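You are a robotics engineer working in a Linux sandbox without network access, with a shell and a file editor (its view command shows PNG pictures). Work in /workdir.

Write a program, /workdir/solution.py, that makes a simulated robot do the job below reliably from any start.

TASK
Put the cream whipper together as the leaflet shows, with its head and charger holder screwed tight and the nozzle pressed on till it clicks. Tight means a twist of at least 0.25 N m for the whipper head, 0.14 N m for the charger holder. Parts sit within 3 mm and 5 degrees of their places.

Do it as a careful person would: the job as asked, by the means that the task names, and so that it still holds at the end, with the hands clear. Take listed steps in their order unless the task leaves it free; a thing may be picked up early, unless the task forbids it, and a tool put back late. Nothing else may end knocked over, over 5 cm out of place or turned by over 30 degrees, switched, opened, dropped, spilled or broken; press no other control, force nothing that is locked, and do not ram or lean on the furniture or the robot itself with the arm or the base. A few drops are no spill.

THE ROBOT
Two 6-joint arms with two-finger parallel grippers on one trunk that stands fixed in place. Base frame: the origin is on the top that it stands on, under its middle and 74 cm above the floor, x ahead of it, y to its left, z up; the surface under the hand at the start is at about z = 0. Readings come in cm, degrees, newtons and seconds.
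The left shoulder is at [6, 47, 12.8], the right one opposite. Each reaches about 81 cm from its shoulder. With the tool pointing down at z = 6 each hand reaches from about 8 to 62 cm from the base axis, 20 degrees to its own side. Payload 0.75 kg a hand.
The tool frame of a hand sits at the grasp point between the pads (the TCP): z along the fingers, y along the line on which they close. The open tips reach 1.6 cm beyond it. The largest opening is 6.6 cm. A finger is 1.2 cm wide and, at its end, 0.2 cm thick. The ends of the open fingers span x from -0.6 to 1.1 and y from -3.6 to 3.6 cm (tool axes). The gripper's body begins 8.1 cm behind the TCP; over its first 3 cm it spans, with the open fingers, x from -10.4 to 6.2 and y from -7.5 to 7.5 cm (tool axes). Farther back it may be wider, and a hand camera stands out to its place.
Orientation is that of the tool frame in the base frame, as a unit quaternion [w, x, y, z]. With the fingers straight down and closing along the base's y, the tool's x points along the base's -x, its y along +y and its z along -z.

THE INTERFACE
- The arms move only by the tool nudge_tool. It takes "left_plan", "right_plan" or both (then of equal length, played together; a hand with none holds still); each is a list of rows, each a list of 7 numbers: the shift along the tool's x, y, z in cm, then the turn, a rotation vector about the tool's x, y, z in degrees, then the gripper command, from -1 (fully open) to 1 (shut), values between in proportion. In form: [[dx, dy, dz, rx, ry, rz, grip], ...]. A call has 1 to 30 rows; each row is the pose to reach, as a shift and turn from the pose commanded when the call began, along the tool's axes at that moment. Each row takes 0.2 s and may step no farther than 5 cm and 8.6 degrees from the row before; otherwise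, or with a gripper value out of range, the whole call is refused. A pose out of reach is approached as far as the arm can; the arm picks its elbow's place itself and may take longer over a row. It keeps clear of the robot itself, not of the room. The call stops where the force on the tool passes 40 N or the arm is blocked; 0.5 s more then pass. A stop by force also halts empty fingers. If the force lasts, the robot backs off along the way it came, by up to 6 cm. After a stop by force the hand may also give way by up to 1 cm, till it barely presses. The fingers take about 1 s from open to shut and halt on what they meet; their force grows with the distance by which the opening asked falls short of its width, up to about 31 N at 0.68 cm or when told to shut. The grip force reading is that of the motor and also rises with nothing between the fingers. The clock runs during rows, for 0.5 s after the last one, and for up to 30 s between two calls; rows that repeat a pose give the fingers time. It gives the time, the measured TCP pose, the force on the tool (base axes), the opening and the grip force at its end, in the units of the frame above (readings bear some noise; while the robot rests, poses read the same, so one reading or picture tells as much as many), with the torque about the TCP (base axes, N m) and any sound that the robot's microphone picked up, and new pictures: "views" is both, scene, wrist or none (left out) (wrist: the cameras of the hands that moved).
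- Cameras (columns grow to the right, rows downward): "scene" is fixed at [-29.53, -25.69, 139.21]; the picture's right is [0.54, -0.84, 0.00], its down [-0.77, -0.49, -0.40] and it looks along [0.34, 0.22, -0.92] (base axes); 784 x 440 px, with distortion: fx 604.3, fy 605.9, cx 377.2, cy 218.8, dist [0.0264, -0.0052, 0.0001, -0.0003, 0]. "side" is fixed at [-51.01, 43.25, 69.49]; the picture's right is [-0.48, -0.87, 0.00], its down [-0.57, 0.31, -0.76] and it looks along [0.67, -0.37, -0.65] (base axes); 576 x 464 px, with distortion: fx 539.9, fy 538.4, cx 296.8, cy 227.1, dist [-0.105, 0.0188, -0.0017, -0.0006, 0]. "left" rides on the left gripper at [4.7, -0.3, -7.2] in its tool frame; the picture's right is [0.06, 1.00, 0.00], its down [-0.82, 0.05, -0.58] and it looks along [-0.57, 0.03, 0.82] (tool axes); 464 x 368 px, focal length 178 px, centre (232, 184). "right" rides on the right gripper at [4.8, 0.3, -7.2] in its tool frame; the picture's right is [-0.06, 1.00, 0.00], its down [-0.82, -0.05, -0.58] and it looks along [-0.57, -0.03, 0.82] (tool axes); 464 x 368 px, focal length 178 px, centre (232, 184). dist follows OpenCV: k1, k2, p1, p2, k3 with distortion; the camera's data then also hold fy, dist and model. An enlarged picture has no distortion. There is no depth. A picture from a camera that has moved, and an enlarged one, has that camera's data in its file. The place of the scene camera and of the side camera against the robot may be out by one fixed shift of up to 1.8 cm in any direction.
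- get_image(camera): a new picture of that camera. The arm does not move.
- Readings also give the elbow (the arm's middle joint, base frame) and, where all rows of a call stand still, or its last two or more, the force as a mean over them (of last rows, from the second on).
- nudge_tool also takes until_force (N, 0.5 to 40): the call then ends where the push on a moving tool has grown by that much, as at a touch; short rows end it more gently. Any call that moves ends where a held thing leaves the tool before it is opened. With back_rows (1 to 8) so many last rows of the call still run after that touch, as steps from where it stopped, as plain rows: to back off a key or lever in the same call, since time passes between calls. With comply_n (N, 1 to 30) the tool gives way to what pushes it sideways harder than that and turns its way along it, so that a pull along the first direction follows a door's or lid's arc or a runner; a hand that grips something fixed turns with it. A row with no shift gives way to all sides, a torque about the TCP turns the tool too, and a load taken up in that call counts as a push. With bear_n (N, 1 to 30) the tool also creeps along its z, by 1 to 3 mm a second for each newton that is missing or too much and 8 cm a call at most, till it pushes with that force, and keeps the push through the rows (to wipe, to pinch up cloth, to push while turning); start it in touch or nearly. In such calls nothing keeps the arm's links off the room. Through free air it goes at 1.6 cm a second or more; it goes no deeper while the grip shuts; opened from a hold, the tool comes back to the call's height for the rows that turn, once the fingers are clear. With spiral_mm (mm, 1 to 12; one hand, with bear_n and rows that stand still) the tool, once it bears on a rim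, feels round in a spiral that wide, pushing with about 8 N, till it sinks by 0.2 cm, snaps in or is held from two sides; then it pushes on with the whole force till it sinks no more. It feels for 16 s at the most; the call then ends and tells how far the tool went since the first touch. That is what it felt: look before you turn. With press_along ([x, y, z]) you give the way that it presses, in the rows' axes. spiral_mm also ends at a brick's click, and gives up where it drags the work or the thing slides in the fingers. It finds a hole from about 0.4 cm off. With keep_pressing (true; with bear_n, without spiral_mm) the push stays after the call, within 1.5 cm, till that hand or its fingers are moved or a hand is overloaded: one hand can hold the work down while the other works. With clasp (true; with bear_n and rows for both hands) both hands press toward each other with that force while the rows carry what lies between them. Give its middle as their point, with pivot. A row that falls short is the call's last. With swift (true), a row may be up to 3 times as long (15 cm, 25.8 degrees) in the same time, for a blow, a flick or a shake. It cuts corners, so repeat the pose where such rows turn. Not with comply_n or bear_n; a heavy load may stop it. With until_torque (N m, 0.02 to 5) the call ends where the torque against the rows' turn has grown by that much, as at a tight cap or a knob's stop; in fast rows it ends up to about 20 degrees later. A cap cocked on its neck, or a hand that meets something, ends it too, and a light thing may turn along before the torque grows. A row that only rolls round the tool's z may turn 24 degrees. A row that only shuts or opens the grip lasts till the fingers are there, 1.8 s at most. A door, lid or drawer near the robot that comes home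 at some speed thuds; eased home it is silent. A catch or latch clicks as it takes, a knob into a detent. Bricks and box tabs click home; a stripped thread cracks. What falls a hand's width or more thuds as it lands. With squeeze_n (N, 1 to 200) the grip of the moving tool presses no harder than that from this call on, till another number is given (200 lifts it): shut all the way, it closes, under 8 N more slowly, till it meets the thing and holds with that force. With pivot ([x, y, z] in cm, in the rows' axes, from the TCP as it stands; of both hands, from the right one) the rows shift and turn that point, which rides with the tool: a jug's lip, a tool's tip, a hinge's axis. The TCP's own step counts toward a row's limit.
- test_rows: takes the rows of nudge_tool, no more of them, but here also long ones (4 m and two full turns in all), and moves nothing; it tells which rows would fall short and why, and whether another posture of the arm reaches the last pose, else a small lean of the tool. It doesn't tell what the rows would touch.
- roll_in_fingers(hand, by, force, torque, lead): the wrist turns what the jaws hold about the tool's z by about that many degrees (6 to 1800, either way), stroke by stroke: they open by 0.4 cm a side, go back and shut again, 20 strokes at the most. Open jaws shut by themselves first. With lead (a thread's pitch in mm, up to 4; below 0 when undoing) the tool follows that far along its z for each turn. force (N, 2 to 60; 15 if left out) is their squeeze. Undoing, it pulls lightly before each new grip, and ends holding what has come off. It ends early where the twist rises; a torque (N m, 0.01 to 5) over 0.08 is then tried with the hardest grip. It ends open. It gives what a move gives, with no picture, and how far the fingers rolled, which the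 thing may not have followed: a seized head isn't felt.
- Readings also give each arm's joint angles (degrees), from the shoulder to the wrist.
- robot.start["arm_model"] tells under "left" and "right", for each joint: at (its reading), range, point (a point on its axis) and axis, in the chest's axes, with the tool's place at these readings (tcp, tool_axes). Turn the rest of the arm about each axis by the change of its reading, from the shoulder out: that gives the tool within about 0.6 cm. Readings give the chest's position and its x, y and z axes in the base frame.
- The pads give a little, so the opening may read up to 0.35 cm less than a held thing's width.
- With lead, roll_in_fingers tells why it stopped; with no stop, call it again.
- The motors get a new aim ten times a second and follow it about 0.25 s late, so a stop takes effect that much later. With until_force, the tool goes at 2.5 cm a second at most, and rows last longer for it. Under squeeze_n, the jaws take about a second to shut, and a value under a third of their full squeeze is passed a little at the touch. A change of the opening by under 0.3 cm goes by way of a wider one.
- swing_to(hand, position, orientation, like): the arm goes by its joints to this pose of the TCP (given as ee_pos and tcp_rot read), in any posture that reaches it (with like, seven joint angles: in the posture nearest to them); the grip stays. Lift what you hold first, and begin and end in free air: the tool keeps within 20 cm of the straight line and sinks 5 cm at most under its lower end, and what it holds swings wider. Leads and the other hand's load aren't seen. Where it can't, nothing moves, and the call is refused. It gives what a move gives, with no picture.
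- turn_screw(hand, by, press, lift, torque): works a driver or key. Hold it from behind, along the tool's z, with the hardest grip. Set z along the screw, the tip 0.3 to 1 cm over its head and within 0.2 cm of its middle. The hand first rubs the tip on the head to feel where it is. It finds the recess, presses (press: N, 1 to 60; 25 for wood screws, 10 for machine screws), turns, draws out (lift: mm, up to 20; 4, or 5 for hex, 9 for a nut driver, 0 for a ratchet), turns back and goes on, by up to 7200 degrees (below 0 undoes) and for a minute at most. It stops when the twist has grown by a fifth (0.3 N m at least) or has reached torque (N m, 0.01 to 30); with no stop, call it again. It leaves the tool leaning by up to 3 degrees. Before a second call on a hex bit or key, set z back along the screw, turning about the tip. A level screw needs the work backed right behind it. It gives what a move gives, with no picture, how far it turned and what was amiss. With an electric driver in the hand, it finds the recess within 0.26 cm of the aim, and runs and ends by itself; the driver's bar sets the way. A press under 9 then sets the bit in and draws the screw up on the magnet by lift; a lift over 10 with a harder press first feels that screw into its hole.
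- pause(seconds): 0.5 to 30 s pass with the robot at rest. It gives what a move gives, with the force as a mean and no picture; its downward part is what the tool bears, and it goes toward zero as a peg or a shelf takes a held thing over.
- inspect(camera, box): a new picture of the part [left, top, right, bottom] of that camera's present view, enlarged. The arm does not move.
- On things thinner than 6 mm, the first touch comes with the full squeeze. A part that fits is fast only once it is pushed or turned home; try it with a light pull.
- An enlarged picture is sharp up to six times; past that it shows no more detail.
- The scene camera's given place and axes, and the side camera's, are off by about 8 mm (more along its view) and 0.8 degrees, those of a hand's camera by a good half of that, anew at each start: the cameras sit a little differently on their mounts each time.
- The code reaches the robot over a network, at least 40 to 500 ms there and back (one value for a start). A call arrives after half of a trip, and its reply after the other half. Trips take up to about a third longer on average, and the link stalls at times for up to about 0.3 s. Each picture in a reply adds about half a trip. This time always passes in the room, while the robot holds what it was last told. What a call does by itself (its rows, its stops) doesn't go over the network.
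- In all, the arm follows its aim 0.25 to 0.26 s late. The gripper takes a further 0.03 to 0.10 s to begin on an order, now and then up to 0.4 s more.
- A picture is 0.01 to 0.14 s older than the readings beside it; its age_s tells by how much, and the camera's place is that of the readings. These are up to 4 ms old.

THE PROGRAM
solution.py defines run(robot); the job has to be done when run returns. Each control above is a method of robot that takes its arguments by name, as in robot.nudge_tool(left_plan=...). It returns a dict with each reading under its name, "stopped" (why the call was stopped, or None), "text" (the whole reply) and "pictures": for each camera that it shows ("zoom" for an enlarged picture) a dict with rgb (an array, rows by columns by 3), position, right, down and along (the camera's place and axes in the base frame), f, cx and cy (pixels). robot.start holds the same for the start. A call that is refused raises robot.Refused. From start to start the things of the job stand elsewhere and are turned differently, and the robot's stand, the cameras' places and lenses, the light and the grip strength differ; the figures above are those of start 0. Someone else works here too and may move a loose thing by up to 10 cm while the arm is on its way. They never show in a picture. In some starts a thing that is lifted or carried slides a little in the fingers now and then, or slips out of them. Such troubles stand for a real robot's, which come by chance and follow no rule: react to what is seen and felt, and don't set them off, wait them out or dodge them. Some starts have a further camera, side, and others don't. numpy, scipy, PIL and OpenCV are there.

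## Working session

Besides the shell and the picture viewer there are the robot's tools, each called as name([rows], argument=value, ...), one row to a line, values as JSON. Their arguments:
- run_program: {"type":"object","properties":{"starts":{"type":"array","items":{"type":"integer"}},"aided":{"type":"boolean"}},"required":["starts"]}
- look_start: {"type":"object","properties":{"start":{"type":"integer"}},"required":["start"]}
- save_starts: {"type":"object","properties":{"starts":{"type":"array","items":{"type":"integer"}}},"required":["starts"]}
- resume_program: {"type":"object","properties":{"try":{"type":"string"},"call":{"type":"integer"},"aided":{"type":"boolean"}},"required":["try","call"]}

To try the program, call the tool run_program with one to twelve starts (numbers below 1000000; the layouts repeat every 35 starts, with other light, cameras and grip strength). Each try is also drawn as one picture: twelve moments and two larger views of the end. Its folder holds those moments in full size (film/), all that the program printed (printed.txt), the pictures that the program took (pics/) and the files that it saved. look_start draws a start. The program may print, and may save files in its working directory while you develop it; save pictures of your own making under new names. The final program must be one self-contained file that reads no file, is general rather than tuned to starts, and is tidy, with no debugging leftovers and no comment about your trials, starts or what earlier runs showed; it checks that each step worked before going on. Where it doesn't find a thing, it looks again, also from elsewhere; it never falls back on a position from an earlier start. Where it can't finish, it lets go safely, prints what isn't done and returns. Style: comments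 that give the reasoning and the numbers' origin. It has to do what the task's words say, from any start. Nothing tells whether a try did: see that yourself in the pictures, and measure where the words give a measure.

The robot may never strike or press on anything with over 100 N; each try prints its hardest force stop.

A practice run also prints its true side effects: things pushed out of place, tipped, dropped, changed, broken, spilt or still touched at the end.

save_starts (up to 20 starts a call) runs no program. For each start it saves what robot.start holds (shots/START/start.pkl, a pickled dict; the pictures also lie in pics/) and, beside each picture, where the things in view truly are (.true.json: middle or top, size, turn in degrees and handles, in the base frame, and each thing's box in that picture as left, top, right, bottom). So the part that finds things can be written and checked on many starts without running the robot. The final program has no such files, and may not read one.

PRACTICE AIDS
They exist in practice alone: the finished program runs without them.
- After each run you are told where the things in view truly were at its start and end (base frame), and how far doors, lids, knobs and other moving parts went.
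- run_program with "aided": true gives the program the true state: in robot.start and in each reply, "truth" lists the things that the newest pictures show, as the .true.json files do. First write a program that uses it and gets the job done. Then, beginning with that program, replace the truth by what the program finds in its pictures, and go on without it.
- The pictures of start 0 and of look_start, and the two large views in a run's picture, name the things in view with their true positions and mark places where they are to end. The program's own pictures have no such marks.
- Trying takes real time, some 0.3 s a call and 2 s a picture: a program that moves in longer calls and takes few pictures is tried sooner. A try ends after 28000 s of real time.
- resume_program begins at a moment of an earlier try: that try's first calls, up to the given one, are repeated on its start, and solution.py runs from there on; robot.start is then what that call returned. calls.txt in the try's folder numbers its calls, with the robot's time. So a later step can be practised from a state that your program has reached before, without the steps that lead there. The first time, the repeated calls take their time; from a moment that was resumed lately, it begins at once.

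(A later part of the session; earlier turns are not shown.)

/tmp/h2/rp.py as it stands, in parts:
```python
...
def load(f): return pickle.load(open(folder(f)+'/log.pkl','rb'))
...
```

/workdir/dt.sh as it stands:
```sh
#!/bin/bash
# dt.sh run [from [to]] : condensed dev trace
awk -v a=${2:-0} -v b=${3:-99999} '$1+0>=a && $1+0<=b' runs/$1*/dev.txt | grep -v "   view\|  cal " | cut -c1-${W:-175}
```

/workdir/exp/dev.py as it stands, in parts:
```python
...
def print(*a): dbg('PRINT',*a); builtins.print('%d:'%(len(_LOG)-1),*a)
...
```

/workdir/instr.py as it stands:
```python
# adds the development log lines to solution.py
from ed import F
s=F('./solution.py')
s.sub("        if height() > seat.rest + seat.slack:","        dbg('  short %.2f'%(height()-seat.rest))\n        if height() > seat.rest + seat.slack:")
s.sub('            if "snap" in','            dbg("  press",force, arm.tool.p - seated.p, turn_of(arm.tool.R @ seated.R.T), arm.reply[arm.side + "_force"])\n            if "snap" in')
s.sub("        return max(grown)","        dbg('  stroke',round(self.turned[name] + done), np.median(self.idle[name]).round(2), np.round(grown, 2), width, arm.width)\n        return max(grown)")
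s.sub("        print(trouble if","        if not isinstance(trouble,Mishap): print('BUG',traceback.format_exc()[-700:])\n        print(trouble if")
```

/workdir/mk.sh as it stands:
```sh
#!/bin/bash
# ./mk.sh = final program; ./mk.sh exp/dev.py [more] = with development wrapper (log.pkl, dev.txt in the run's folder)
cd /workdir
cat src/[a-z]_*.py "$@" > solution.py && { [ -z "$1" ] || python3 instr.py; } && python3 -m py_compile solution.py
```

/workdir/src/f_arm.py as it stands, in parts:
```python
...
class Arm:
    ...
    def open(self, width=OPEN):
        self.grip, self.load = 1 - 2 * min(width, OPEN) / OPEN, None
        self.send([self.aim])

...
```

resume_program(try="044_start112", call=189, aided=true)

```text
start 112: the program ran to its end; ended at 1441 s after 100 calls; force stops 0; side effects: whipper head on the floor; picture: runs/045_start112/film.png
truly, at the start (base frame, cm): whipper bottle middle [7.5, 10.6, 6.7], turned 117.0 degrees; whipper gasket middle [13.6, -18.2, 0.6], turned -114.0 degrees; gas charger middle [4.7, -20.1, 3.3], turned -105.0 degrees; whipper head middle [13.3, -1.3, 2.2], turned -66.0 degrees; charger holder middle [22.0, 19.9, 3.6], turned -66.0 degrees; whipper nozzle middle [6.7, 28.2, 2.2], turned -31.0 degrees
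truly, at the end (base frame, cm): whipper bottle middle [19.9, 8.3, 6.7], turned 133.0 degrees; whipper gasket middle [19.9, 8.3, 13.4], turned 22.0 degrees; gas charger middle [4.7, -20.1, 3.3], turned -105.0 degrees; whipper head middle [88.0, 10.0, -71.8], turned -131.0 degrees; charger holder middle [22.0, 19.9, 3.6], turned -66.0 degrees; whipper nozzle middle [6.7, 28.2, 2.2], turned -31.0 degrees
5: the head has gone from its place
5: the head does not show where it should
53: the head is nowhere to be seen
98: the head is nowhere to be seen
100: Traceback (most recent call last):
  File "solution.py", line 2577, in run
    try: _run(_Spy(robot))
         ~~~~^^^^^^^^^^^^^
  File "solution.py", line 2478, in run
    if not attempt(job.advance):
           ~~~~~~~^^^^^^^^^^^^^
  File "solution.py", line 2465, in attempt
    action(*arguments)
    ~~~~~~^^^^^^^^^^^^
  File "solution.py", line 2594, in _adv4
    if _ST['n']>1 and not self.carrier() and 'head' in t and ('bottle' in t) and not any(fallen(p) for p in t.values()) or len(_LOG)>70: raise SystemExit('enough')
                                                                                                                                         ^^^^^^^^^^^^^^^^^^^^^^^^^^
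SystemExit: enough

cpu 391 calls 101 time 1441
```

```bash
cd /workdir && ./dt.sh 045_start112 0 30 | cut -c1-220 | head -30; ls runs/045_start112/pics | head -12; python3 - <<'E'
import pickle,numpy as np
L=pickle.load(open('runs/045_start112/log.pkl','rb'))
for i,l in enumerate(L[:9]):
    r=l[2]; print(i,l[0],r.get('time'),r.get('left_ee_pos'),r.get('left_force'),r.get('stopped'), [ (t['name'],t.get('middle')) for t in r.get('truth',[]) if 'head' in t['name']] if isinstance(r.get('truth'),list) else type(r.get('truth')), [s for s in r.get('text','').split('\n') if 'sound' in s.lower() or 'heard' in s.lower()])
E
```

```text
  0  745 ADVANCE ('head', 'on')
  0  745 >> pick head left lean 0 cost 4.8
  5  758 PRINT the head has gone from its place
  5  758 PRINT the head does not show where it should
  5  758 >> regroup
  8  775 ADVANCE ('head', 'on')
  8  775 >> seek head gasket
  File "solution.py", line 2577, in run
    try: _run(_Spy(robot))
         ~~~~^^^^^^^^^^^^^
  File "solution.py", line 2478, in run
    if not attempt(job.advance):
           ~~~~~~~^^^^^^^^^^^^^
  File "solution.py", line 2465, in attempt
    action(*arguments)
    ~~~~~~^^^^^^^^^^^^
  File "solution.py", line 2594, in _adv4
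    if _ST['n']>1 and not self.carrier() and 'head' in t and ('bottle' in t) and not any(fallen(p) for p in t.values()) or len(_LOG)>70: raise SystemExit('enough')
                                                                                                                                         ^^^^^^^^^^^^^^^^^^^^^^^^^^
SystemExit: enough

238_left.json
238_left.png
244_scene.json
244_scene.png
245_zoom.json
245_zoom.png
246_zoom.json
246_zoom.png
247_zoom.json
247_zoom.png
249_side.json
249_side.png
0 start 745.1 [30.02, 47.05, 32.67] [-6.2, -0.3, -6.7] None [('whipper head', None)] []
1 nudge_tool 753.2 [13.7, 19.06, 19.63] [1.4, -1.4, 4.8] None [('whipper head', None)] []
2 nudge_tool 756.0 [9.39, 18.03, 18.0] [-0.1, -2.4, 3.8] None [('whipper head', None)] []
3 nudge_tool 757.2 [9.39, 18.04, 17.98] [1.5, -2.2, 3.8] None [('whipper head', None)] []
4 nudge_tool 758.3 [9.56, 18.09, 18.48] [0.1, -8.3, 1.8] None [('whipper head', None)] []
5 get_image None None None None [('whipper head', None)] []
6 nudge_tool 771.5 [9.53, 18.19, 18.49] [0.5, -4.2, 0.0] None [('whipper head', None)] []
7 nudge_tool 773.3 [9.53, 18.21, 24.56] [0.0, 1.3, -4.4] None [('whipper head', None)] []
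8 nudge_tool 774.6 [9.53, 18.23, 24.69] [0.1, 0.7, -5.2] None [('whipper head', None)] []
```

View /workdir/runs/045_start112/film.png

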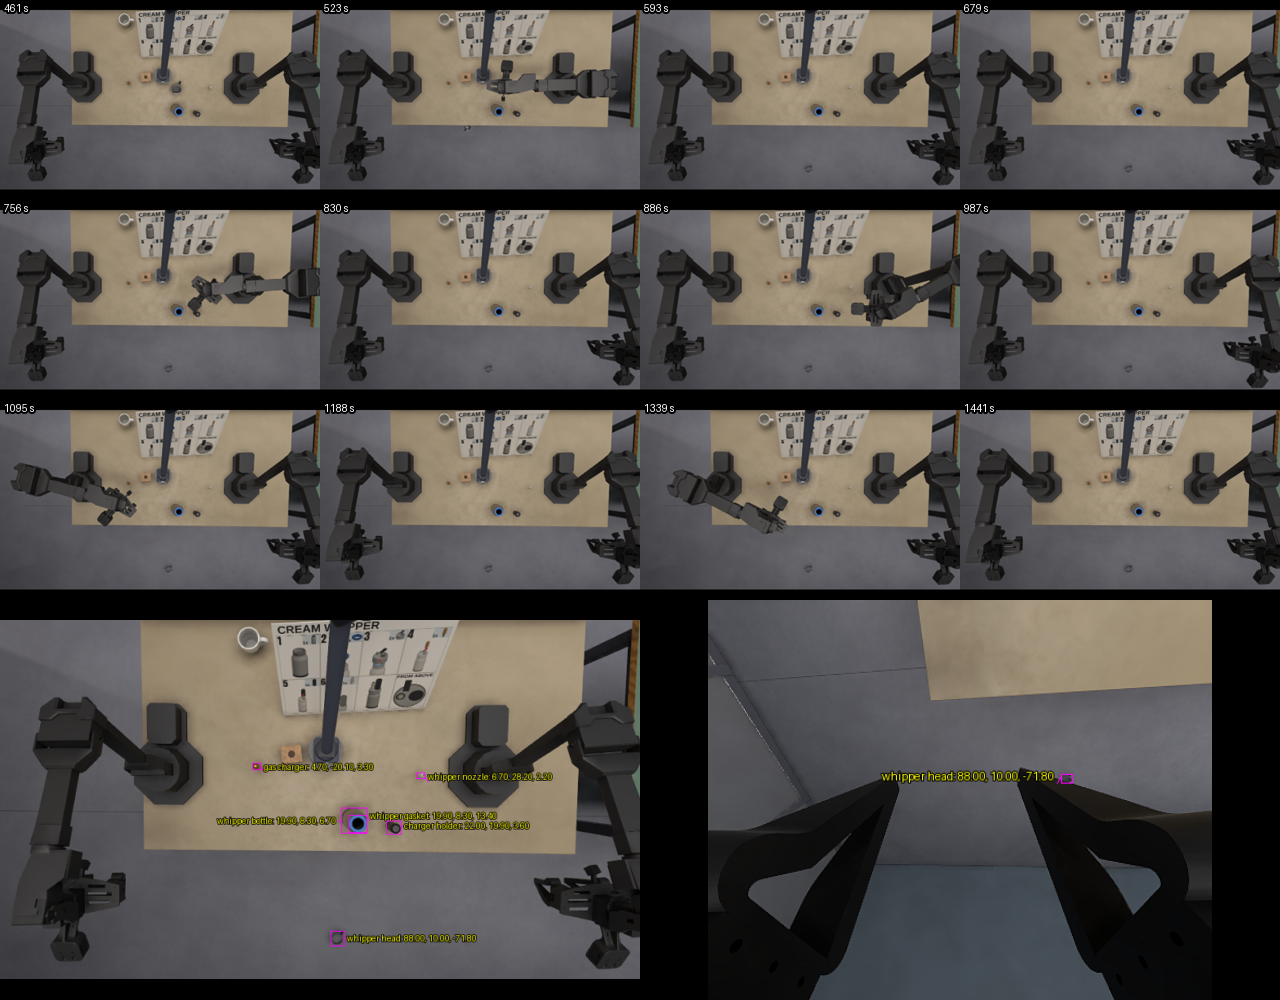

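```bash
cd /workdir && ./mk.sh && awk 'length>130' solution.py | wc -l && python3 -c "import solution" && grep -n "truth\|open(\|pickle\|_LOG" solution.py | grep -v "arm.open\|def open\|self.open" ; wc solution.py; cp solution.py final_ctx12.py; rm -rf src_ctx12; cp -r src src_ctx12; sed -n 1,30p solution.py
```

```text
0
  2483  16474 129654 solution.py
"""Puts the cream whipper together in the leaflet's order: gasket, head, charger, charger holder, nozzle.

Models of the parts are laid on the edges in the pictures, which finds them and calibrates the arms and cameras as well.
One arm then turns and presses while the other holds the bottle. Each step is checked by sight, twist or sound.
"""
import copy
import heapq
from collections import namedtuple
from contextlib import suppress
from itertools import product

import cv2
import numpy as np
from scipy import ndimage
from scipy.linalg import block_diag
from scipy.spatial import ConvexHull
from scipy.spatial.distance import cdist
from scipy.spatial.transform import Rotation

UP = np.array([0.0, 0.0, 1.0])


# ---------------------------------------------------------------- poses (cm, degrees)

def vec(*v):
    return np.array(v, float)


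def unit(v):
    return v / np.maximum(np.linalg.norm(v, axis=-1, keepdims=True), 1e-9)
```

run_program(starts=[26,27,28,29,30,31,32,33,34,151,153,156], aided=false)

```text
start 26: the program ran to its end; ended at 1391 s after 230 calls; force stops 0; side effects: none; picture: runs/046_start26/film.png
truly, at the start (base frame, cm): whipper bottle middle [19.3, 15.4, 6.7], turned 156.0 degrees; whipper gasket middle [4.5, -29.5, 0.6], turned -30.0 degrees; gas charger middle [18.3, -0.4, 3.3], turned 84.0 degrees; whipper head middle [-0.1, 12.4, 2.2], turned 4.0 degrees; charger holder middle [21.7, 26.3, 3.6], turned -170.0 degrees; whipper nozzle middle [9.9, -0.1, 2.2], turned 157.0 degrees
truly, at the end (base frame, cm): whipper bottle middle [19.3, 15.4, 6.7], turned 156.0 degrees; whipper gasket middle [19.2, 15.4, 13.4], turned 90.0 degrees; gas charger middle [18.3, -0.4, 3.3], turned 84.0 degrees; whipper head middle [-7.8, 0.5, 2.5], turned 2.0 degrees; charger holder middle [21.7, 26.3, 3.6], turned -170.0 degrees; whipper nozzle middle [9.9, -0.1, 2.2], turned 157.0 degrees
the block has moved by 1.3 cm
the left arm builds the whipper at [19. 15.]
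a pose is out of the right arm's reach
the left arm stopped (stopped in row 7 (left hand): the held thing left the tool; the commanded pose is now the measured one)
the head is nowhere to be seen
the head is nowhere to be seen
the head is nowhere to be seen
not done: head on, head tight, charger in, holder on, holder tight, nozzle home

start 27: the program ran to its end; ended at 995 s after 523 calls; force stops 0; side effects: none; picture: runs/046_start27/film.png
truly, at the start (base frame, cm): whipper bottle middle [12.9, 4.1, 6.7], turned 164.0 degrees; whipper gasket middle [26.9, 25.6, 0.6], turned -29.0 degrees; gas charger middle [11.1, 16.3, 3.3], turned 171.0 degrees; whipper head middle [26.6, -16.9, 2.2], turned -141.0 degrees; charger holder middle [20.0, -7.6, 3.6], turned -108.0 degrees; whipper nozzle middle [25.1, 0.3, 2.2], turned -134.0 degrees; leaflet middle [43.2, 2.7, 13.3], turned -89.0 degrees; charger block middle [19.0, 30.0, 1.6], turned -84.0 degrees; espresso cup middle [51.0, 41.0, 2.8], turned -90.0 degrees
truly, at the end (base frame, cm): whipper bottle middle [11.2, -2.7, 6.7], turned 159.0 degrees; whipper gasket middle [11.2, -2.7, 13.4], turned -124.0 degrees; gas charger middle [9.8, -2.7, 18.1], turned 154.0 degrees; whipper head middle [11.2, -3.4, 14.1], turned 179.0 degrees; charger holder middle [9.8, -2.7, 18.7], turned -117.0 degrees; whipper nozzle middle [12.9, -2.8, 17.1], turned 151.0 degrees
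the block has moved by 2.0 cm
the right arm builds the whipper at [12. -2.]
the whipper is together

start 28: the program ran to its end; ended at 597 s after 177 calls; force stops 0; side effects: none; picture: runs/046_start28/film.png
truly, at the start (base frame, cm): whipper bottle middle [18.5, -5.6, 6.7], turned -124.0 degrees; whipper gasket middle [-8.9, -26.5, 0.6], turned -128.0 degrees; gas charger middle [14.6, -26.7, 3.3], turned -46.0 degrees; whipper head middle [22.8, 16.0, 2.2], turned -36.0 degrees; charger holder middle [5.8, 17.8, 3.6], turned 104.0 degrees; whipper nozzle middle [10.8, 3.4, 2.2], turned -43.0 degrees; charger block middle [6.0, -20.0, 1.6], turned 96.0 degrees
truly, at the end (base frame, cm): whipper bottle middle [18.5, -5.6, 6.7], turned -124.0 degrees; whipper gasket middle [18.6, -5.0, 13.8], turned 157.0 degrees; gas charger middle [14.6, -26.7, 3.3], turned -46.0 degrees; whipper head middle [22.8, 16.0, 2.2], turned -36.0 degrees; charger holder middle [5.8, 17.8, 3.6], turned 104.0 degrees; whipper nozzle middle [10.8, 3.4, 2.2], turned -43.0 degrees
the block has moved by 1.5 cm
the right arm builds the whipper at [18. -5.]
the right arm stopped (stopped in row 21 (right hand): the held thing left the tool; the commanded pose is now the measured one)
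the gasket is nowhere to be seen
the gasket is nowhere to be seen
the gasket is nowhere to be seen
not done: gasket in, head on, head tight, charger in, holder on, holder tight, nozzle home

start 29: the program ran to its end; ended at 912 s after 459 calls; force stops 0; side effects: none; picture: runs/046_start29/film.png
truly, at the start (base frame, cm): whipper bottle middle [10.8, -13.0, 6.7], turned 118.0 degrees; whipper gasket middle [-2.9, 30.4, 0.6], turned 123.0 degrees; gas charger middle [15.5, 25.3, 3.3], turned 145.0 degrees; whipper head middle [-9.3, 8.3, 2.2], turned -112.0 degrees; charger holder middle [8.6, 9.7, 3.6], turned 152.0 degrees; whipper nozzle middle [1.6, 16.1, 2.2], turned -136.0 degrees; leaflet middle [32.1, 12.8, 13.3], turned -81.0 degrees; charger block middle [9.0, 30.0, 1.6], turned -84.0 degrees; espresso cup middle [41.0, 41.0, 2.8], turned -90.0 degrees
truly, at the end (base frame, cm): whipper bottle middle [17.9, 8.0, 6.7], turned 136.0 degrees; whipper gasket middle [17.9, 8.1, 13.4], turned 164.0 degrees; gas charger middle [19.2, 8.0, 18.1], turned 113.0 degrees; whipper head middle [17.9, 8.7, 14.1], turned -2.0 degrees; charger holder middle [19.3, 8.0, 18.7], turned 143.0 degrees; whipper nozzle middle [16.2, 8.1, 17.1], turned 120.0 degrees; espresso cup middle [41.0, 41.0, 2.8], turned -90.0 degrees; charger block middle [9.0, 30.0, 1.6], turned -84.0 degrees; leaflet middle [32.1, 12.8, 13.3], turned -81.0 degrees
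the left arm builds the whipper at [18.  8.]
the whipper is together

start 30: the program ran to its end; ended at 1088 s after 550 calls; force stops 0; side effects: none; picture: runs/046_start30/film.png
truly, at the start (base frame, cm): whipper bottle middle [9.6, -23.8, 6.7], turned -34.0 degrees; whipper gasket middle [4.5, 9.6, 0.6], turned -131.0 degrees; gas charger middle [19.0, 8.2, 3.3], turned -126.0 degrees; whipper head middle [5.1, 30.8, 2.2], turned -60.0 degrees; charger holder middle [12.4, 5.3, 3.6], turned 60.0 degrees; whipper nozzle middle [-7.4, 4.2, 2.2], turned 30.0 degrees
truly, at the end (base frame, cm): whipper bottle middle [9.5, -24.3, 6.7], turned -35.0 degrees; whipper gasket middle [9.5, -24.2, 13.4], turned -164.0 degrees; gas charger middle [10.7, -24.7, 18.1], turned -84.0 degrees; whipper head middle [9.7, -23.7, 14.1], turned -21.0 degrees; charger holder middle [10.7, -24.8, 18.7], turned 64.0 degrees; whipper nozzle middle [7.9, -23.6, 17.2], turned -29.0 degrees
the right arm builds the whipper at [ 10. -24.]
the whipper is together

start 31: the program ran to its end; ended at 945 s after 486 calls; force stops 0; side effects: none; picture: runs/046_start31/film.png
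truly, at the start (base frame, cm): whipper bottle middle [25.2, -12.3, 6.7], turned -169.0 degrees; whipper gasket middle [-2.9, 17.3, 0.6], turned -47.0 degrees; gas charger middle [18.4, 10.6, 3.3], turned -121.0 degrees; whipper head middle [7.8, 8.7, 2.2], turned 90.0 degrees; charger holder middle [12.4, -17.7, 3.6], turned -107.0 degrees; whipper nozzle middle [3.3, -13.1, 2.2], turned -85.0 degrees; leaflet middle [43.8, 1.1, 13.3], turned -100.0 degrees; charger block middle [19.0, 20.0, 1.6], turned -84.0 degrees; espresso cup middle [51.0, 31.0, 2.8], turned -90.0 degrees
truly, at the end (base frame, cm): whipper bottle middle [24.6, -13.0, 6.7], turned -174.0 degrees; whipper gasket middle [24.6, -13.0, 13.4], turned -24.0 degrees; gas charger middle [24.5, -11.7, 18.1], turned -137.0 degrees; whipper head middle [24.0, -13.1, 14.1], turned 94.0 degrees; charger holder middle [24.5, -11.7, 18.7], turned 153.0 degrees; whipper nozzle middle [24.7, -14.7, 17.2], turned -84.0 degrees
the right arm builds the whipper at [ 25. -12.]
the whipper is together

start 32: the program ran to its end; ended at 1824 s after 325 calls; force stops 0; side effects: whipper head on the floor; picture: runs/046_start32/film.png
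truly, at the start (base frame, cm): whipper bottle middle [19.5, -12.6, 6.7], turned -101.0 degrees; whipper gasket middle [19.1, 7.4, 0.6], turned -44.0 degrees; gas charger middle [0.5, -13.4, 3.3], turned -169.0 degrees; whipper head middle [25.4, 20.2, 2.2], turned 162.0 degrees; charger holder middle [8.1, 30.3, 3.6], turned 161.0 degrees; whipper nozzle middle [6.1, -5.4, 2.2], turned 140.0 degrees; charger block middle [6.0, -20.0, 1.6], turned 96.0 degrees
truly, at the end (base frame, cm): whipper bottle middle [19.5, -12.6, 6.7], turned -101.0 degrees; whipper gasket middle [19.5, -12.7, 13.4], turned -59.0 degrees; gas charger middle [0.5, -13.4, 3.3], turned -169.0 degrees; charger holder middle [8.1, 30.3, 3.6], turned 161.0 degrees; whipper nozzle middle [6.1, -5.4, 2.2], turned 140.0 degrees
the right arm builds the whipper at [ 20. -13.]
the right arm stopped (stopped in row 7 (right hand): the held thing left the tool; the commanded pose is now the measured one)
the head has fallen over
the head has fallen over
the head has to be taken another way
the left arm stopped (stopped in row 7 (left hand): the held thing left the tool; the commanded pose is now the measured one)
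the head is nowhere to be seen
the head is nowhere to be seen
the head is nowhere to be seen
not done: head on, head tight, charger in, holder on, holder tight, nozzle home

start 33: the program ran to its end; ended at 830 s after 487 calls; force stops 0; side effects: none; picture: runs/046_start33/film.png
truly, at the start (base frame, cm): whipper bottle middle [1.8, 12.5, 6.7], turned -63.0 degrees; whipper gasket middle [19.4, -25.0, 0.6], turned -124.0 degrees; gas charger middle [15.6, -2.8, 3.3], turned -51.0 degrees; whipper head middle [15.3, -9.4, 2.2], turned -85.0 degrees; charger holder middle [12.1, 16.4, 3.6], turned -95.0 degrees; whipper nozzle middle [6.7, 23.6, 2.2], turned 164.0 degrees
truly, at the end (base frame, cm): whipper bottle middle [24.0, 4.6, 6.7], turned -70.0 degrees; whipper gasket middle [24.1, 4.6, 13.4], turned -89.0 degrees; gas charger middle [23.2, 3.5, 18.1], turned 37.0 degrees; whipper head middle [24.5, 4.2, 14.1], turned -128.0 degrees; charger holder middle [23.2, 3.5, 18.7], turned 116.0 degrees; whipper nozzle middle [25.1, 5.9, 17.1], turned -61.0 degrees
the left arm builds the whipper at [24.  4.]
the whipper is together

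start 34: the program ran to its end; ended at 1244 s after 671 calls; force stops 0; side effects: none; picture: runs/046_start34/film.png
truly, at the start (base frame, cm): whipper bottle middle [17.9, -6.9, 6.7], turned 161.0 degrees; whipper gasket middle [-2.4, -11.8, 0.6], turned -66.0 degrees; gas charger middle [25.9, 14.9, 3.3], turned 171.0 degrees; whipper head middle [0.6, -31.2, 2.2], turned -86.0 degrees; charger holder middle [22.5, -16.1, 3.6], turned 160.0 degrees; whipper nozzle middle [15.9, -25.3, 2.2], turned 33.0 degrees; leaflet middle [37.9, -11.3, 13.3], turned -91.0 degrees; charger block middle [19.0, 10.0, 1.6], turned -84.0 degrees; espresso cup middle [51.0, 21.0, 2.8], turned -90.0 degrees
truly, at the end (base frame, cm): whipper bottle middle [17.6, -7.4, 6.7], turned 161.0 degrees; whipper gasket middle [17.6, -7.4, 13.4], turned 21.0 degrees; gas charger middle [16.4, -6.8, 18.1], turned 80.0 degrees; whipper head middle [17.4, -8.0, 14.1], turned 154.0 degrees; charger holder middle [16.4, -6.8, 18.7], turned -52.0 degrees; whipper nozzle middle [19.2, -8.2, 17.1], turned -43.0 degrees; leaflet middle [37.9, -11.3, 13.3], turned -91.0 degrees
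the right arm builds the whipper at [18. -7.]
the right arm stopped (stopped in row 6 (right hand): the held thing left the tool; the commanded pose is now the measured one)
the right arm did not follow
the right arm did not follow
the right arm did not follow
the right arm's move was refused (it found no way there; nothing moved)
the right arm's move was refused (it found no way there; nothing moved)
the right arm's move was refused (it found no way there; nothing moved)
something holds the right hand back
the right arm did not follow
the right arm did not follow
the right arm did not follow
the right arm did not follow
the right arm stopped (stopped in row 7 (right hand): the held thing left the tool; the commanded pose is now the measured one)
the whipper is together

start 151: the program ran to its end; ended at 1034 s after 533 calls; force stops 0; side effects: none; picture: runs/046_start151/film.png
truly, at the start (base frame, cm): whipper bottle middle [3.5, -31.0, 6.7], turned 95.0 degrees; whipper gasket middle [19.5, -18.8, 0.6], turned 109.0 degrees; gas charger middle [8.3, -5.9, 3.3], turned -79.0 degrees; whipper head middle [-2.0, -13.2, 2.2], turned -174.0 degrees; charger holder middle [23.4, -35.2, 3.6], turned 98.0 degrees; whipper nozzle middle [18.0, -3.1, 2.2], turned 156.0 degrees; leaflet middle [41.2, -9.0, 13.3], turned -95.0 degrees; espresso cup middle [51.0, 21.0, 2.8], turned -90.0 degrees
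truly, at the end (base frame, cm): whipper bottle middle [7.9, -26.5, 6.7], turned 83.0 degrees; whipper gasket middle [7.8, -26.5, 13.4], turned 141.0 degrees; gas charger middle [6.7, -25.9, 18.1], turned -5.0 degrees; whipper head middle [7.6, -27.0, 14.1], turned 153.0 degrees; charger holder middle [6.7, -25.8, 18.7], turned 173.0 degrees; whipper nozzle middle [9.5, -27.3, 17.1], turned 49.0 degrees
the right arm builds the whipper at [  8. -26.]
the head does not show where it should
the whipper is together

start 153: the program ran to its end; ended at 1036 s after 524 calls; force stops 0; side effects: none; picture: runs/046_start153/film.png
truly, at the start (base frame, cm): whipper bottle middle [1.9, -16.3, 6.7], turned -83.0 degrees; whipper gasket middle [18.0, -15.2, 0.6], turned -39.0 degrees; gas charger middle [23.1, -28.7, 3.3], turned -3.0 degrees; whipper head middle [14.8, 20.6, 2.2], turned -73.0 degrees; charger holder middle [4.4, -9.3, 3.6], turned -56.0 degrees; whipper nozzle middle [13.5, -7.6, 2.2], turned -97.0 degrees
truly, at the end (base frame, cm): whipper bottle middle [19.9, -2.4, 6.7], turned -94.0 degrees; whipper gasket middle [19.9, -2.3, 13.4], turned 40.0 degrees; gas charger middle [19.1, -3.5, 18.1], turned 26.0 degrees; whipper head middle [20.4, -2.7, 14.1], turned -125.0 degrees; charger holder middle [19.1, -3.5, 18.7], turned -67.0 degrees; whipper nozzle middle [20.9, -0.9, 17.1], turned -76.0 degrees
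the right arm builds the whipper at [20. -2.]
the whipper is together

start 156: the program ran to its end; ended at 1107 s after 527 calls; force stops 0; side effects: none; picture: runs/046_start156/film.png
truly, at the start (base frame, cm): whipper bottle middle [6.5, -10.0, 6.7], turned -140.0 degrees; whipper gasket middle [29.0, -5.2, 0.6], turned -42.0 degrees; gas charger middle [18.9, 5.1, 3.3], turned 126.0 degrees; whipper head middle [18.6, -19.8, 2.2], turned 108.0 degrees; charger holder middle [20.3, -9.6, 3.6], turned -119.0 degrees; whipper nozzle middle [9.5, 1.0, 2.2], turned 91.0 degrees
truly, at the end (base frame, cm): whipper bottle middle [25.5, 24.8, 6.7], turned -83.0 degrees; whipper gasket middle [25.5, 24.8, 13.4], turned -1.0 degrees; gas charger middle [24.2, 24.8, 18.1], turned 160.0 degrees; whipper head middle [25.5, 24.1, 14.1], turned 179.0 degrees; charger holder middle [24.2, 24.8, 18.7], turned -97.0 degrees; whipper nozzle middle [27.3, 24.7, 17.1], turned 137.0 degrees
the left arm builds the whipper at [26. 24.]
the whipper is together
```

```bash
cd /workdir; for s in 26 28 32 34; do echo == $s; ls runs/046_start$s | tr '\n' ' '; ls runs/046_start$s/pics/*.png | xargs -n1 basename | tr '\n' ' ' | cut -c1-1500; echo; done; head -5 runs/046_start26/calls.txt; cat src/f_arm.py
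```

```text
== 26
calls.txt film film.png pics printed.txt solution.py 000_left.png 000_right.png 000_scene.png 000_side.png 003_scene.png 006_left.png 009_left.png 012_left.png 017_right.png 020_right.png 023_right.png 031_right.png 035_right.png 041_right.png 043_right.png 049_right.png 056_right.png 068_right.png 081_left.png 085_left.png 093_left.png 096_left.png 105_scene.png 106_zoom.png 108_zoom.png 110_zoom.png 112_zoom.png 113_zoom.png 114_side.png 115_zoom.png 117_zoom.png 122_left.png 124_left.png 127_left.png 129_left.png 132_left.png 134_left.png 137_left.png 142_right.png 145_right.png 147_right.png 150_right.png 152_right.png 155_right.png 158_right.png 164_scene.png 165_zoom.png 167_zoom.png 168_zoom.png 170_zoom.png 171_zoom.png 172_side.png 173_zoom.png 174_zoom.png 178_left.png 181_left.png 183_left.png 185_left.png 188_left.png 190_left.png 192_left.png 198_right.png 200_right.png 202_right.png 205_right.png 207_right.png 209_right.png 213_right.png 218_scene.png 219_zoom.png 220_zoom.png 222_zoom.png 223_zoom.png 224_zoom.png 225_side.png 226_zoom.png 227_zoom.png 231_left.png 233_left.png 235_left.png 238_left.png 240_left.png 242_left.png 244_left.png 249_right.png 252_right.png 254_right.png 256_right.png 258_right.png 260_right.png 264_right.png 270_scene.png 271_zoom.png 272_zoom.png 273_zoom.png 275_zoom.png 276_zoom.png 277_side.png 278_zoom.png 279_zoom.png 

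== 28
calls.txt film film.png pics printed.txt solution.py 000_left.png 000_right.png 000_scene.png 000_side.png 006_scene.png 009_left.png 012_left.png 015_left.png 020_right.png 023_right.png 026_right.png 036_right.png 040_right.png 047_right.png 049_right.png 062_scene.png 063_zoom.png 064_side.png 068_right.png 070_right.png 073_right.png 076_right.png 078_right.png 081_right.png 083_right.png 090_left.png 092_left.png 094_left.png 097_left.png 100_left.png 103_left.png 105_left.png 113_scene.png 114_zoom.png 115_side.png 116_zoom.png 119_right.png 122_right.png 124_right.png 127_right.png 129_right.png 131_right.png 133_right.png 139_left.png 142_left.png 144_left.png 146_left.png 150_left.png 152_left.png 154_left.png 162_scene.png 163_zoom.png 164_zoom.png 165_side.png 166_zoom.png 169_right.png 172_right.png 174_right.png 176_right.png 179_right.png 181_right.png 183_right.png 189_left.png 191_left.png 193_left.png 195_left.png 199_left.png 201_left.png 203_left.png 210_scene.png 211_zoom.png 212_zoom.png 213_side.png 214_zoom.png 

== 32
calls.txt film film.png pics printed.txt solution.py 000_left.png 000_right.png 000_scene.png 000_side.png 006_scene.png 009_left.png 012_left.png 015_left.png 020_right.png 023_right.png 026_right.png 035_right.png 039_right.png 044_right.png 047_right.png 051_right.png 053_right.png 061_right.png 063_right.png 069_left.png 072_left.png 083_left.png 085_left.png 088_left.png 097_left.png 106_right.png 109_right.png 122_right.png 124_right.png 133_scene.png 134_zoom.png 142_left.png 146_left.png 152_left.png 154_left.png 159_left.png 167_scene.png 168_zoom.png 175_left.png 182_left.png 188_left.png 194_left.png 196_left.png 204_scene.png 205_zoom.png 206_zoom.png 208_zoom.png 209_zoom.png 211_zoom.png 212_side.png 214_zoom.png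 215_zoom.png 218_right.png 221_right.png 223_right.png 225_right.png 227_right.png 231_right.png 233_right.png 238_left.png 241_left.png 243_left.png 245_left.png 248_left.png 251_left.png 254_left.png 261_scene.png 262_zoom.png 263_zoom.png 265_zoom.png 266_zoom.png 267_zoom.png 269_side.png 270_zoom.png 273_right.png 275_right.png 277_right.png 279_right.png 282_right.png 285_right.png 287_right.png 292_left.png 295_left.png 297_left.png 299_left.png 301_left.png 304_left.png 308_left.png 315_scene.png 316_zoom.png 317_zoom.png 318_zoom.png 320_zoom.png 321_zoom.png 322_side.png 323_zoom.png 326_right.png 328_right.png 330_right.png 332_right.png 334_right.png 338_right.png 340_right.png 345_left.png 347_left.png 349_left.png 352_left.png 354_left.png 357_left.png 360_left.png 367_scene.png 368_zoom.png

== 34
calls.txt film film.png pics printed.txt solution.py 000_left.png 000_right.png 000_scene.png 000_side.png 006_scene.png 009_left.png 012_left.png 015_left.png 020_right.png 023_right.png 026_right.png 036_right.png 040_right.png 049_right.png 051_right.png 063_scene.png 064_side.png 068_right.png 071_right.png 073_right.png 075_right.png 078_right.png 080_right.png 083_right.png 089_left.png 091_left.png 098_left.png 101_left.png 108_left.png 110_left.png 115_left.png 118_left.png 133_left.png 135_left.png 144_right.png 154_right.png 158_right.png 169_right.png 172_right.png 183_right.png 187_right.png 215_right.png 218_right.png 230_right.png 233_right.png 246_right.png 249_right.png 263_right.png 267_right.png 272_right.png 274_right.png 282_scene.png 287_right.png 289_right.png 295_right.png 297_right.png 302_right.png 305_right.png 321_right.png 332_left.png 334_left.png 347_right.png 369_right.png 391_right.png 411_right.png 436_right.png 457_right.png 474_left.png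 476_left.png 480_left.png 482_left.png 486_left.png 490_left.png 502_left.png 509_right.png 512_right.png 518_right.png 521_right.png 525_right.png 528_right.png 551_right.png 563_left.png 565_left.png 574_right.png 672_right.png 676_right.png 679_right.png 686_right.png 688_right.png 693_right.png 695_right.png 713_right.png 722_scene.png 

1 6.0 s nudge_tool
2 6.1 s get_image
3 13.4 s nudge_tool
4 13.6 s get_image
5 19.4 s nudge_tool


# ---------------------------------------------------------------- moving an arm

OPEN = 6.6
# Friction holds a joint until its aim leads by this much (degrees); measured by creeping each joint to and fro.
PLAY = vec(0.17, 0.55, 0.35, 0.15, 0.17, 0.15)
STIFFNESS = vec(0.75, 3.0, 4.0, 0.17, 0.65, 0.18)  # N m per degree, from force readings against the joints' lag
SWEEP = vec(1.2, 1.0, 0.85, 0.4, 0.4, 0.25)  # the most that any bit of the arm moves, in cm per degree of each joint
PARK = vec(0, -19, 91, 0, 109, 0)  # drawn in, pointing ahead, hand down and above everything on the table
READY = vec(0, -19, 91, 0, -35, 0)  # the same with the wrist bent up, as it is for a grip from the side

# The arm as balls (x, y, z, radius), laid over pictures of it: a finger, the hand's rails, camera, motor and wrist.
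FINGER_BALLS = np.array([(0.33, 0.15, 1.2, 0.65), (0.1, 0.45, 0, 1.0), (-0.1, 0.9, -1.6, 1.5), (0, 1.5, -3.6, 2.2),
                         (-0.2, 2.2, -6.3, 2.8)])
HAND_BALLS = np.array([*[(x, y, -9.9, 2.1) for x in (-1.9, 1.5) for y in (-5.9, -2, 2, 5.9)],
                       (4.9, 0, -8.4, 1.9), (3.8, 0, -11, 1.8), (-5.2, 0, -11.3, 2.6), (-9, -1.1, -12, 3.3),
                       (-9, 1.1, -12, 3.3), (0, 0, -13.5, 3.3), (0, 0, -17.5, 3.8)])
FOREARM_BALLS = np.array([(0, 5), (0.17, 5), (0.35, 3.8), (0.53, 3.8), (0.7, 4.5), (0.87, 5.5), (1, 5.5)])  # share, radius
UPPER_BALLS = np.array([(0.2, 3.5), (0.4, 3), (0.6, 3), (0.8, 3.5), (1, 5.5)])


class Mishap(Exception):
    """Something did not go as it should; the job takes stock and tries again."""


def line(start, end, step=3.0, degrees=7.0):
    """Poses along the straight way, without the start."""
    shift, rotation = end.p - start.p, turn_of(end.R @ start.R.T)
    n = int(max(1, np.ceil(norm(shift) / step), np.ceil(norm(rotation) / degrees)))
    return [start.moved(shift * i / n, rotation * i / n) for i in range(1, n + 1)]


def backed(tool, distance):
    return tool @ Pose((0, 0, -distance))


def home(angles):
    """The rest posture with the wrist bent the same way."""
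    return PARK if angles[4] > 0 else READY


def bent(angles, like):
    """Whether the wrist is bent the same way, and enough so that its two rolls can be told apart."""
    return angles[4] * np.sign(like[4]) > 12


class Arm:
    """Takes true tool poses and commands ahead of them by each joint's play and sag, which it learns as it goes."""

    def __init__(self, robot, side, survey):
        self.robot, self.side, self.survey = robot, side, survey
        self.signs = vec(-1, 1, 1, -1, 1, -1) if side == "left" else np.ones(6)
        self.read(robot.start)
        self.aim = self.angles.copy()  # the joint angles last commanded; rows are given from their pose
        self.sag = np.zeros(6)
        self.grip = 1 - 2 * min(self.width, OPEN) / OPEN
        self.load = self.hold = None  # the name of what it carries, and that thing's pose in the tool frame
        self.clarity = 1.0  # how well the load showed when it was gripped; a pale one fades in a blurred picture
        self.firm, self.balks = True, 0  # whether the load sits well enough to be worked with; how often it missed its seat

    def read(self, reply):
        self.reply = reply
        self.angles = np.delete(reply[self.side + "_joint angles"], 2) * self.signs
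        w, x, y, z = reply[self.side + "_tcp_rot"]
        self.refine(Pose(reply[self.side + "_ee_pos"], Rotation.from_quat([x, y, z, w]).as_matrix()))
        self.width, self.twist = reply[self.side + "_gripper_width"], reply[self.side + "_wrist_torque"][2]

    def refine(self, reading):
        """The tool's pose is read more finely than the joints."""
        self.reading, exact = reading, joints(self.side, reading, self.angles)
        if exact is not None and np.abs(exact - self.angles).max() < 2:
            self.angles = exact

    @property
    def tool(self):
        return self.survey.tool(self.side, self.angles)

    @property
    def carried(self):
        return self.tool @ self.hold

    def balls(self, angles, opening):
        """Rows (x, y, z, radius): the fingers' ten come first, the upper arm's five last."""
        a, foot = angles + self.survey[self.side, "joints"], self.survey[self.side, "foot"]
        elbow, wrist, tool = links(self.side, a)
        fingers = [on_finger(FINGER_BALLS[:, :3], opening, side) for side in (-1, 1)]
        upper = (spin(a[0]) @ pitch(a[1]))[:, 2] * UPPER[2]
        centres = np.r_[tool(np.concatenate([*fingers, HAND_BALLS[:, :3]])), wrist + FOREARM_BALLS[:, :1] * (elbow - wrist),
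                        SHOULDER[self.side] + UPPER_BALLS[:, :1] * upper]
        radii = [rows[:, -1] for rows in (FINGER_BALLS, FINGER_BALLS, HAND_BALLS, FOREARM_BALLS, UPPER_BALLS)]
        return np.c_[centres + foot, np.concatenate(radii)]

    def solve(self, poses, like=None):
        """Joint readings for a run of tool poses, or None where one is out of reach."""
        path, a = [], self.angles if like is None else like
        for pose in poses:
            a = self.survey.angles(self.side, pose, a)
            if a is None or (a < LOWEST).any() or (a > HIGHEST).any():
                return None
            path.append(a)
        return path

    def call(self, control, **arguments):
        try:
            self.read(getattr(self.robot, control)(**arguments))
        except self.robot.Refused as refusal:
            raise Mishap(f"the {self.side} arm's move was refused ({refusal})") from None
        if self.reply["stopped"]:  # the robot now aims at where it is
            self.aim, self.sag = self.angles.copy(), np.zeros(6)
            if "left the tool" in self.reply["stopped"]:
                self.load = None
            if "amount asked" not in self.reply["stopped"]:
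                raise Mishap(f"the {self.side} arm stopped ({self.reply['stopped']})")
        return not self.reply["stopped"]

    def leap(self, angles):
        """The robot's own move by the joints, which unlike rows can pass a straight wrist."""
        pose = links(self.side, angles)[2]
        x, y, z, w = Rotation.from_matrix(pose.R).as_quat().tolist()
        self.call("swing_to", hand=self.side, position=pose.p.tolist(), orientation=[w, x, y, z],
                  like=np.insert(angles * self.signs, 2, 0).tolist())
        self.aim, self.sag = angles.copy(), np.zeros(6)

    def flip(self):
        """From one rest posture to the other. The robot now and then finds no way, less often if the leap is short."""
        rest = READY if home(self.angles) is PARK else PARK
        self.swing([np.r_[rest[:4], -25 * np.sign(rest[4]), 0]])
        for bend in (25, 20, 30, 35):
            if home(self.angles) is not rest:
                with suppress(Mishap):
                    self.leap(np.r_[rest[:4], bend * np.sign(rest[4]), 0])
        if home(self.angles) is not rest:
            raise Mishap(f"the {self.side} wrist would not bend the other way")
        self.swing([rest])

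    def steps(self, a, b):
        """Joint angles from a to b that lie within a row's limits (5 cm, 8.6 degrees) of one another."""
        move = links(self.side, a)[2].inv() @ links(self.side, b)[2]
        if norm(move.p) < 4.9 and norm(turn_of(move.R)) < 8.45:
            return [b]
        return self.steps(a, (a + b) / 2) + self.steps((a + b) / 2, b)

    def send(self, aims, **options):
        """Command these joint angles, in as many rows and calls as their limits need. False: a stop asked for came."""
        steps = [step for a, b in zip([self.aim, *aims], aims) for step in self.steps(a, b)]
        while steps:
            start, rows = links(self.side, self.aim)[2].inv(), []
            while steps and len(rows) < 30:
                move = start @ links(self.side, steps[0])[2]
                if norm(turn_of(move.R)) > 170:  # a rotation vector can't tell more than half a turn
                    break
                rows.append([*move.p.tolist(), *turn_of(move.R).tolist(), float(self.grip)])
                self.aim = steps.pop(0)
            if not self.call("nudge_tool", **{self.side + "_plan": rows}, **options):
                return False
            if "out of reach" in self.reply["text"] or np.abs(self.aim - self.angles).max() > 12:
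                self.leap(self.angles)  # so that the robot's aim is known again
                raise Mishap(f"the {self.side} arm did not follow")
        return True

    def follow(self, path, push=None, rest=0, touching=False, **options):
        """Go through these joint readings; push is a force (N, base axes) to exert on whatever is there."""
        if path is None:
            raise Mishap(f"a pose is out of the {self.side} arm's reach")
        before = last = self.angles
        lead, aims = np.zeros(6), []
        for a in path:
            moving = np.abs(a - last) > 0.07
            lead, last = np.where(moving, PLAY * np.sign(a - last), lead), np.where(moving, a, last)
            aims.append(a + lead + self.sag + self.yielding(a, push))
        done = self.send(aims + aims[-1:] * rest, **options)
        if done and push is None and not touching:
            lag = self.aim - self.angles
            told = np.where(lead != 0, lag - lead, np.clip(self.sag, lag - PLAY, lag + PLAY))
            # Each landing scatters by 0.1 degrees, so after a short move only a part of the miss is sag.
            self.sag += np.clip(0.45 + norm(self.angles - before) / 40, 0, 1) * np.clip(told - self.sag, -1.5, 1.5)
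        return done

    def yielding(self, a, force):
        """By how much the joints give under a force at the tool."""
        if force is None:
            return np.zeros(6)
        points, axes = hinges(self.side, a)
        return np.cross(axes, links(self.side, a)[2].p - points) @ force / 100 / STIFFNESS

    def go(self, pose, step=2.0, within=None, **options):
        """Straight to a pose, step cm a row; with within (cm), correct until the readings say that it is that near."""
        self.follow(self.solve(line(self.tool, pose, step)), **options)
        for _ in range(7 if within else 0):
            before = self.miss(pose)
            if before < within:
                return
            self.follow(self.solve([pose]))
            if self.miss(pose) > max(1.2, 0.8 * before):
                break
        if within and self.miss(pose) > max(within, 0.5):  # friction alone leaves less
            raise Mishap(f"something holds the {self.side} hand back")

    def miss(self, pose):
        off = pose.inv() @ self.tool
        return max(norm(off.p), 0.15 * norm(turn_of(off.R)))

    def swing(self, stops):
        """By the joints from stop to stop, easing in and out so that no corner is cut and a load isn't jolted."""
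        path, last = [], self.angles
        for stop in stops:
            n = int(max(norm((stop - last) * SWEEP) / (2.2 if self.load else 3), np.abs(stop - last).max() / 6)) + 2
            path += [last + (stop - last) * (1 - np.cos(np.pi * i / n)) / 2 for i in range(1, n + 1)]
            last = stop
        self.follow(path, rest=1)

    def relax(self):
        """Aim at where the tool is, so that it no longer presses."""
        self.follow([self.angles], touching=True)

    def back_off(self):
        """Draw the fingers back from between things, as far as the arm can."""
        for pose in [backed(self.tool, d) for d in (6, 5, 4, 3)] + [self.tool.moved(d * UP) for d in (5, 3, 1)]:
            if self.solve(line(self.tool, pose, 1.5)):
                return self.go(pose, step=1.5)

    def pause(self):
        self.call("pause", seconds=0.5)
        return self

    def open(self, width=OPEN):
        self.grip, self.load = 1 - 2 * min(width, OPEN) / OPEN, None
        self.send([self.aim])

    def shut(self):
        self.grip = 1
        self.send([self.aim] * 2)


class Room:
    """The solids that one arm has to keep clear of, and ways between them."""

    def __init__(self, arm, solids):
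        self.arm, self.solids = arm, [(solid, pose.inv()) for solid, pose in solids]

    def body(self, angles, opening, loaded):
        balls = self.arm.balls(angles, opening)[:-5]
        if loaded:
            shape, place = SHAPES[self.arm.load], self.arm.survey.tool(self.arm.side, angles) @ self.arm.hold
            skin = hoops(*[(shape.radius, z) for z in np.linspace(0, shape.height, int(shape.height / 2) + 2)])
            balls = np.r_[balls, np.c_[place(skin), np.full(len(skin), 0.4)]]
        return balls

    def measure(self, path, opening, loaded=False):
        """For each posture the least distance (cm) to any solid, and the heights of all balls' undersides."""
        balls = np.array([self.body(a, opening, loaded) for a in path])
        gaps = [(solid.distance(into(balls[..., :3])) - balls[..., 3]).min(1) for solid, into in self.solids]
        return np.min(gaps, 0), balls[..., 2] - balls[..., 3]

    def gap(self, path, opening):
        """The least distance along a path; -1 if it is None or takes more than the fingers within 0.7 cm of the table."""
        if path is None:
            return -1.0
        gaps, bottoms = self.measure(path, opening)
        return gaps.min() if bottoms[:, 10:].min() > 0.7 else -1.0

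    def route(self, goal):
        """Joint stops from where the arm is to the goal: the shortest way by a few higher and drawn-in postures."""
        arm, loaded, rest = self.arm, self.arm.load is not None, home(goal)
        nodes = [arm.angles, goal]
        for a in nodes[:2]:
            tool = arm.survey.tool(arm.side, a)
            for pose in (tool.moved(7 * UP), tool.moved(15 * UP), backed(tool, 10)):
                nodes += arm.solve([pose], a) or []
            nodes += [rest + (a[0], 0, 0, 0, 0, roll) for roll in (a[5], 0)]
            nodes += [a + (0, -lift, 0, 0, lift * (rest is PARK), 0) for lift in (12, 25)]
        nodes += [rest + (a[0], 0, 0, 0, 0, b[5]) for a, b in ((arm.angles, goal), (goal, arm.angles))]
        nodes = nodes[:2] + [a for a in nodes[2:] if (a > LOWEST).all() and (a < HIGHEST).all() and bent(a, rest)]
        ends, bottoms = self.measure(nodes[:2], arm.width, loaded)
        floor = min(15, bottoms.min()) - 1  # 14 cm is above anything that someone may have put in the way

        def free(a, b, margin, growth):  # less than the margin will do near an end that is itself closer
            path = np.linspace(a, b, int(norm((b - a) * SWEEP) / 1.5) + 3)
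            gaps, bottoms = self.measure(path, arm.width, loaded)
            need = ends - 0.3 + growth * np.linalg.norm((path[:, None] - nodes[:2]) * SWEEP, axis=2)
            return bottoms.min() > floor and (gaps > np.minimum(margin, need.min(1))).all()

        for wanted in ((2, 0.15), (2, 0), (1.2, 0), (0.6, 0)):  # 2 cm covers sag and trailing with room to spare
            queue, reached = [(0.0, [0])], set()
            while queue:
                length, way = heapq.heappop(queue)
                if way[-1] in reached or len(way) > 1 and not free(nodes[way[-2]], nodes[way[-1]], *wanted):
                    continue
                if way[-1] == 1:
                    return [nodes[i] for i in way[1:]]
                reached.add(way[-1])
                for i in set(range(len(nodes))) - reached:
                    heapq.heappush(queue, (length + 5 + norm((nodes[i] - nodes[way[-1]]) * SWEEP), way + [i]))
        raise Mishap(f"the {arm.side} arm has no free way")
```

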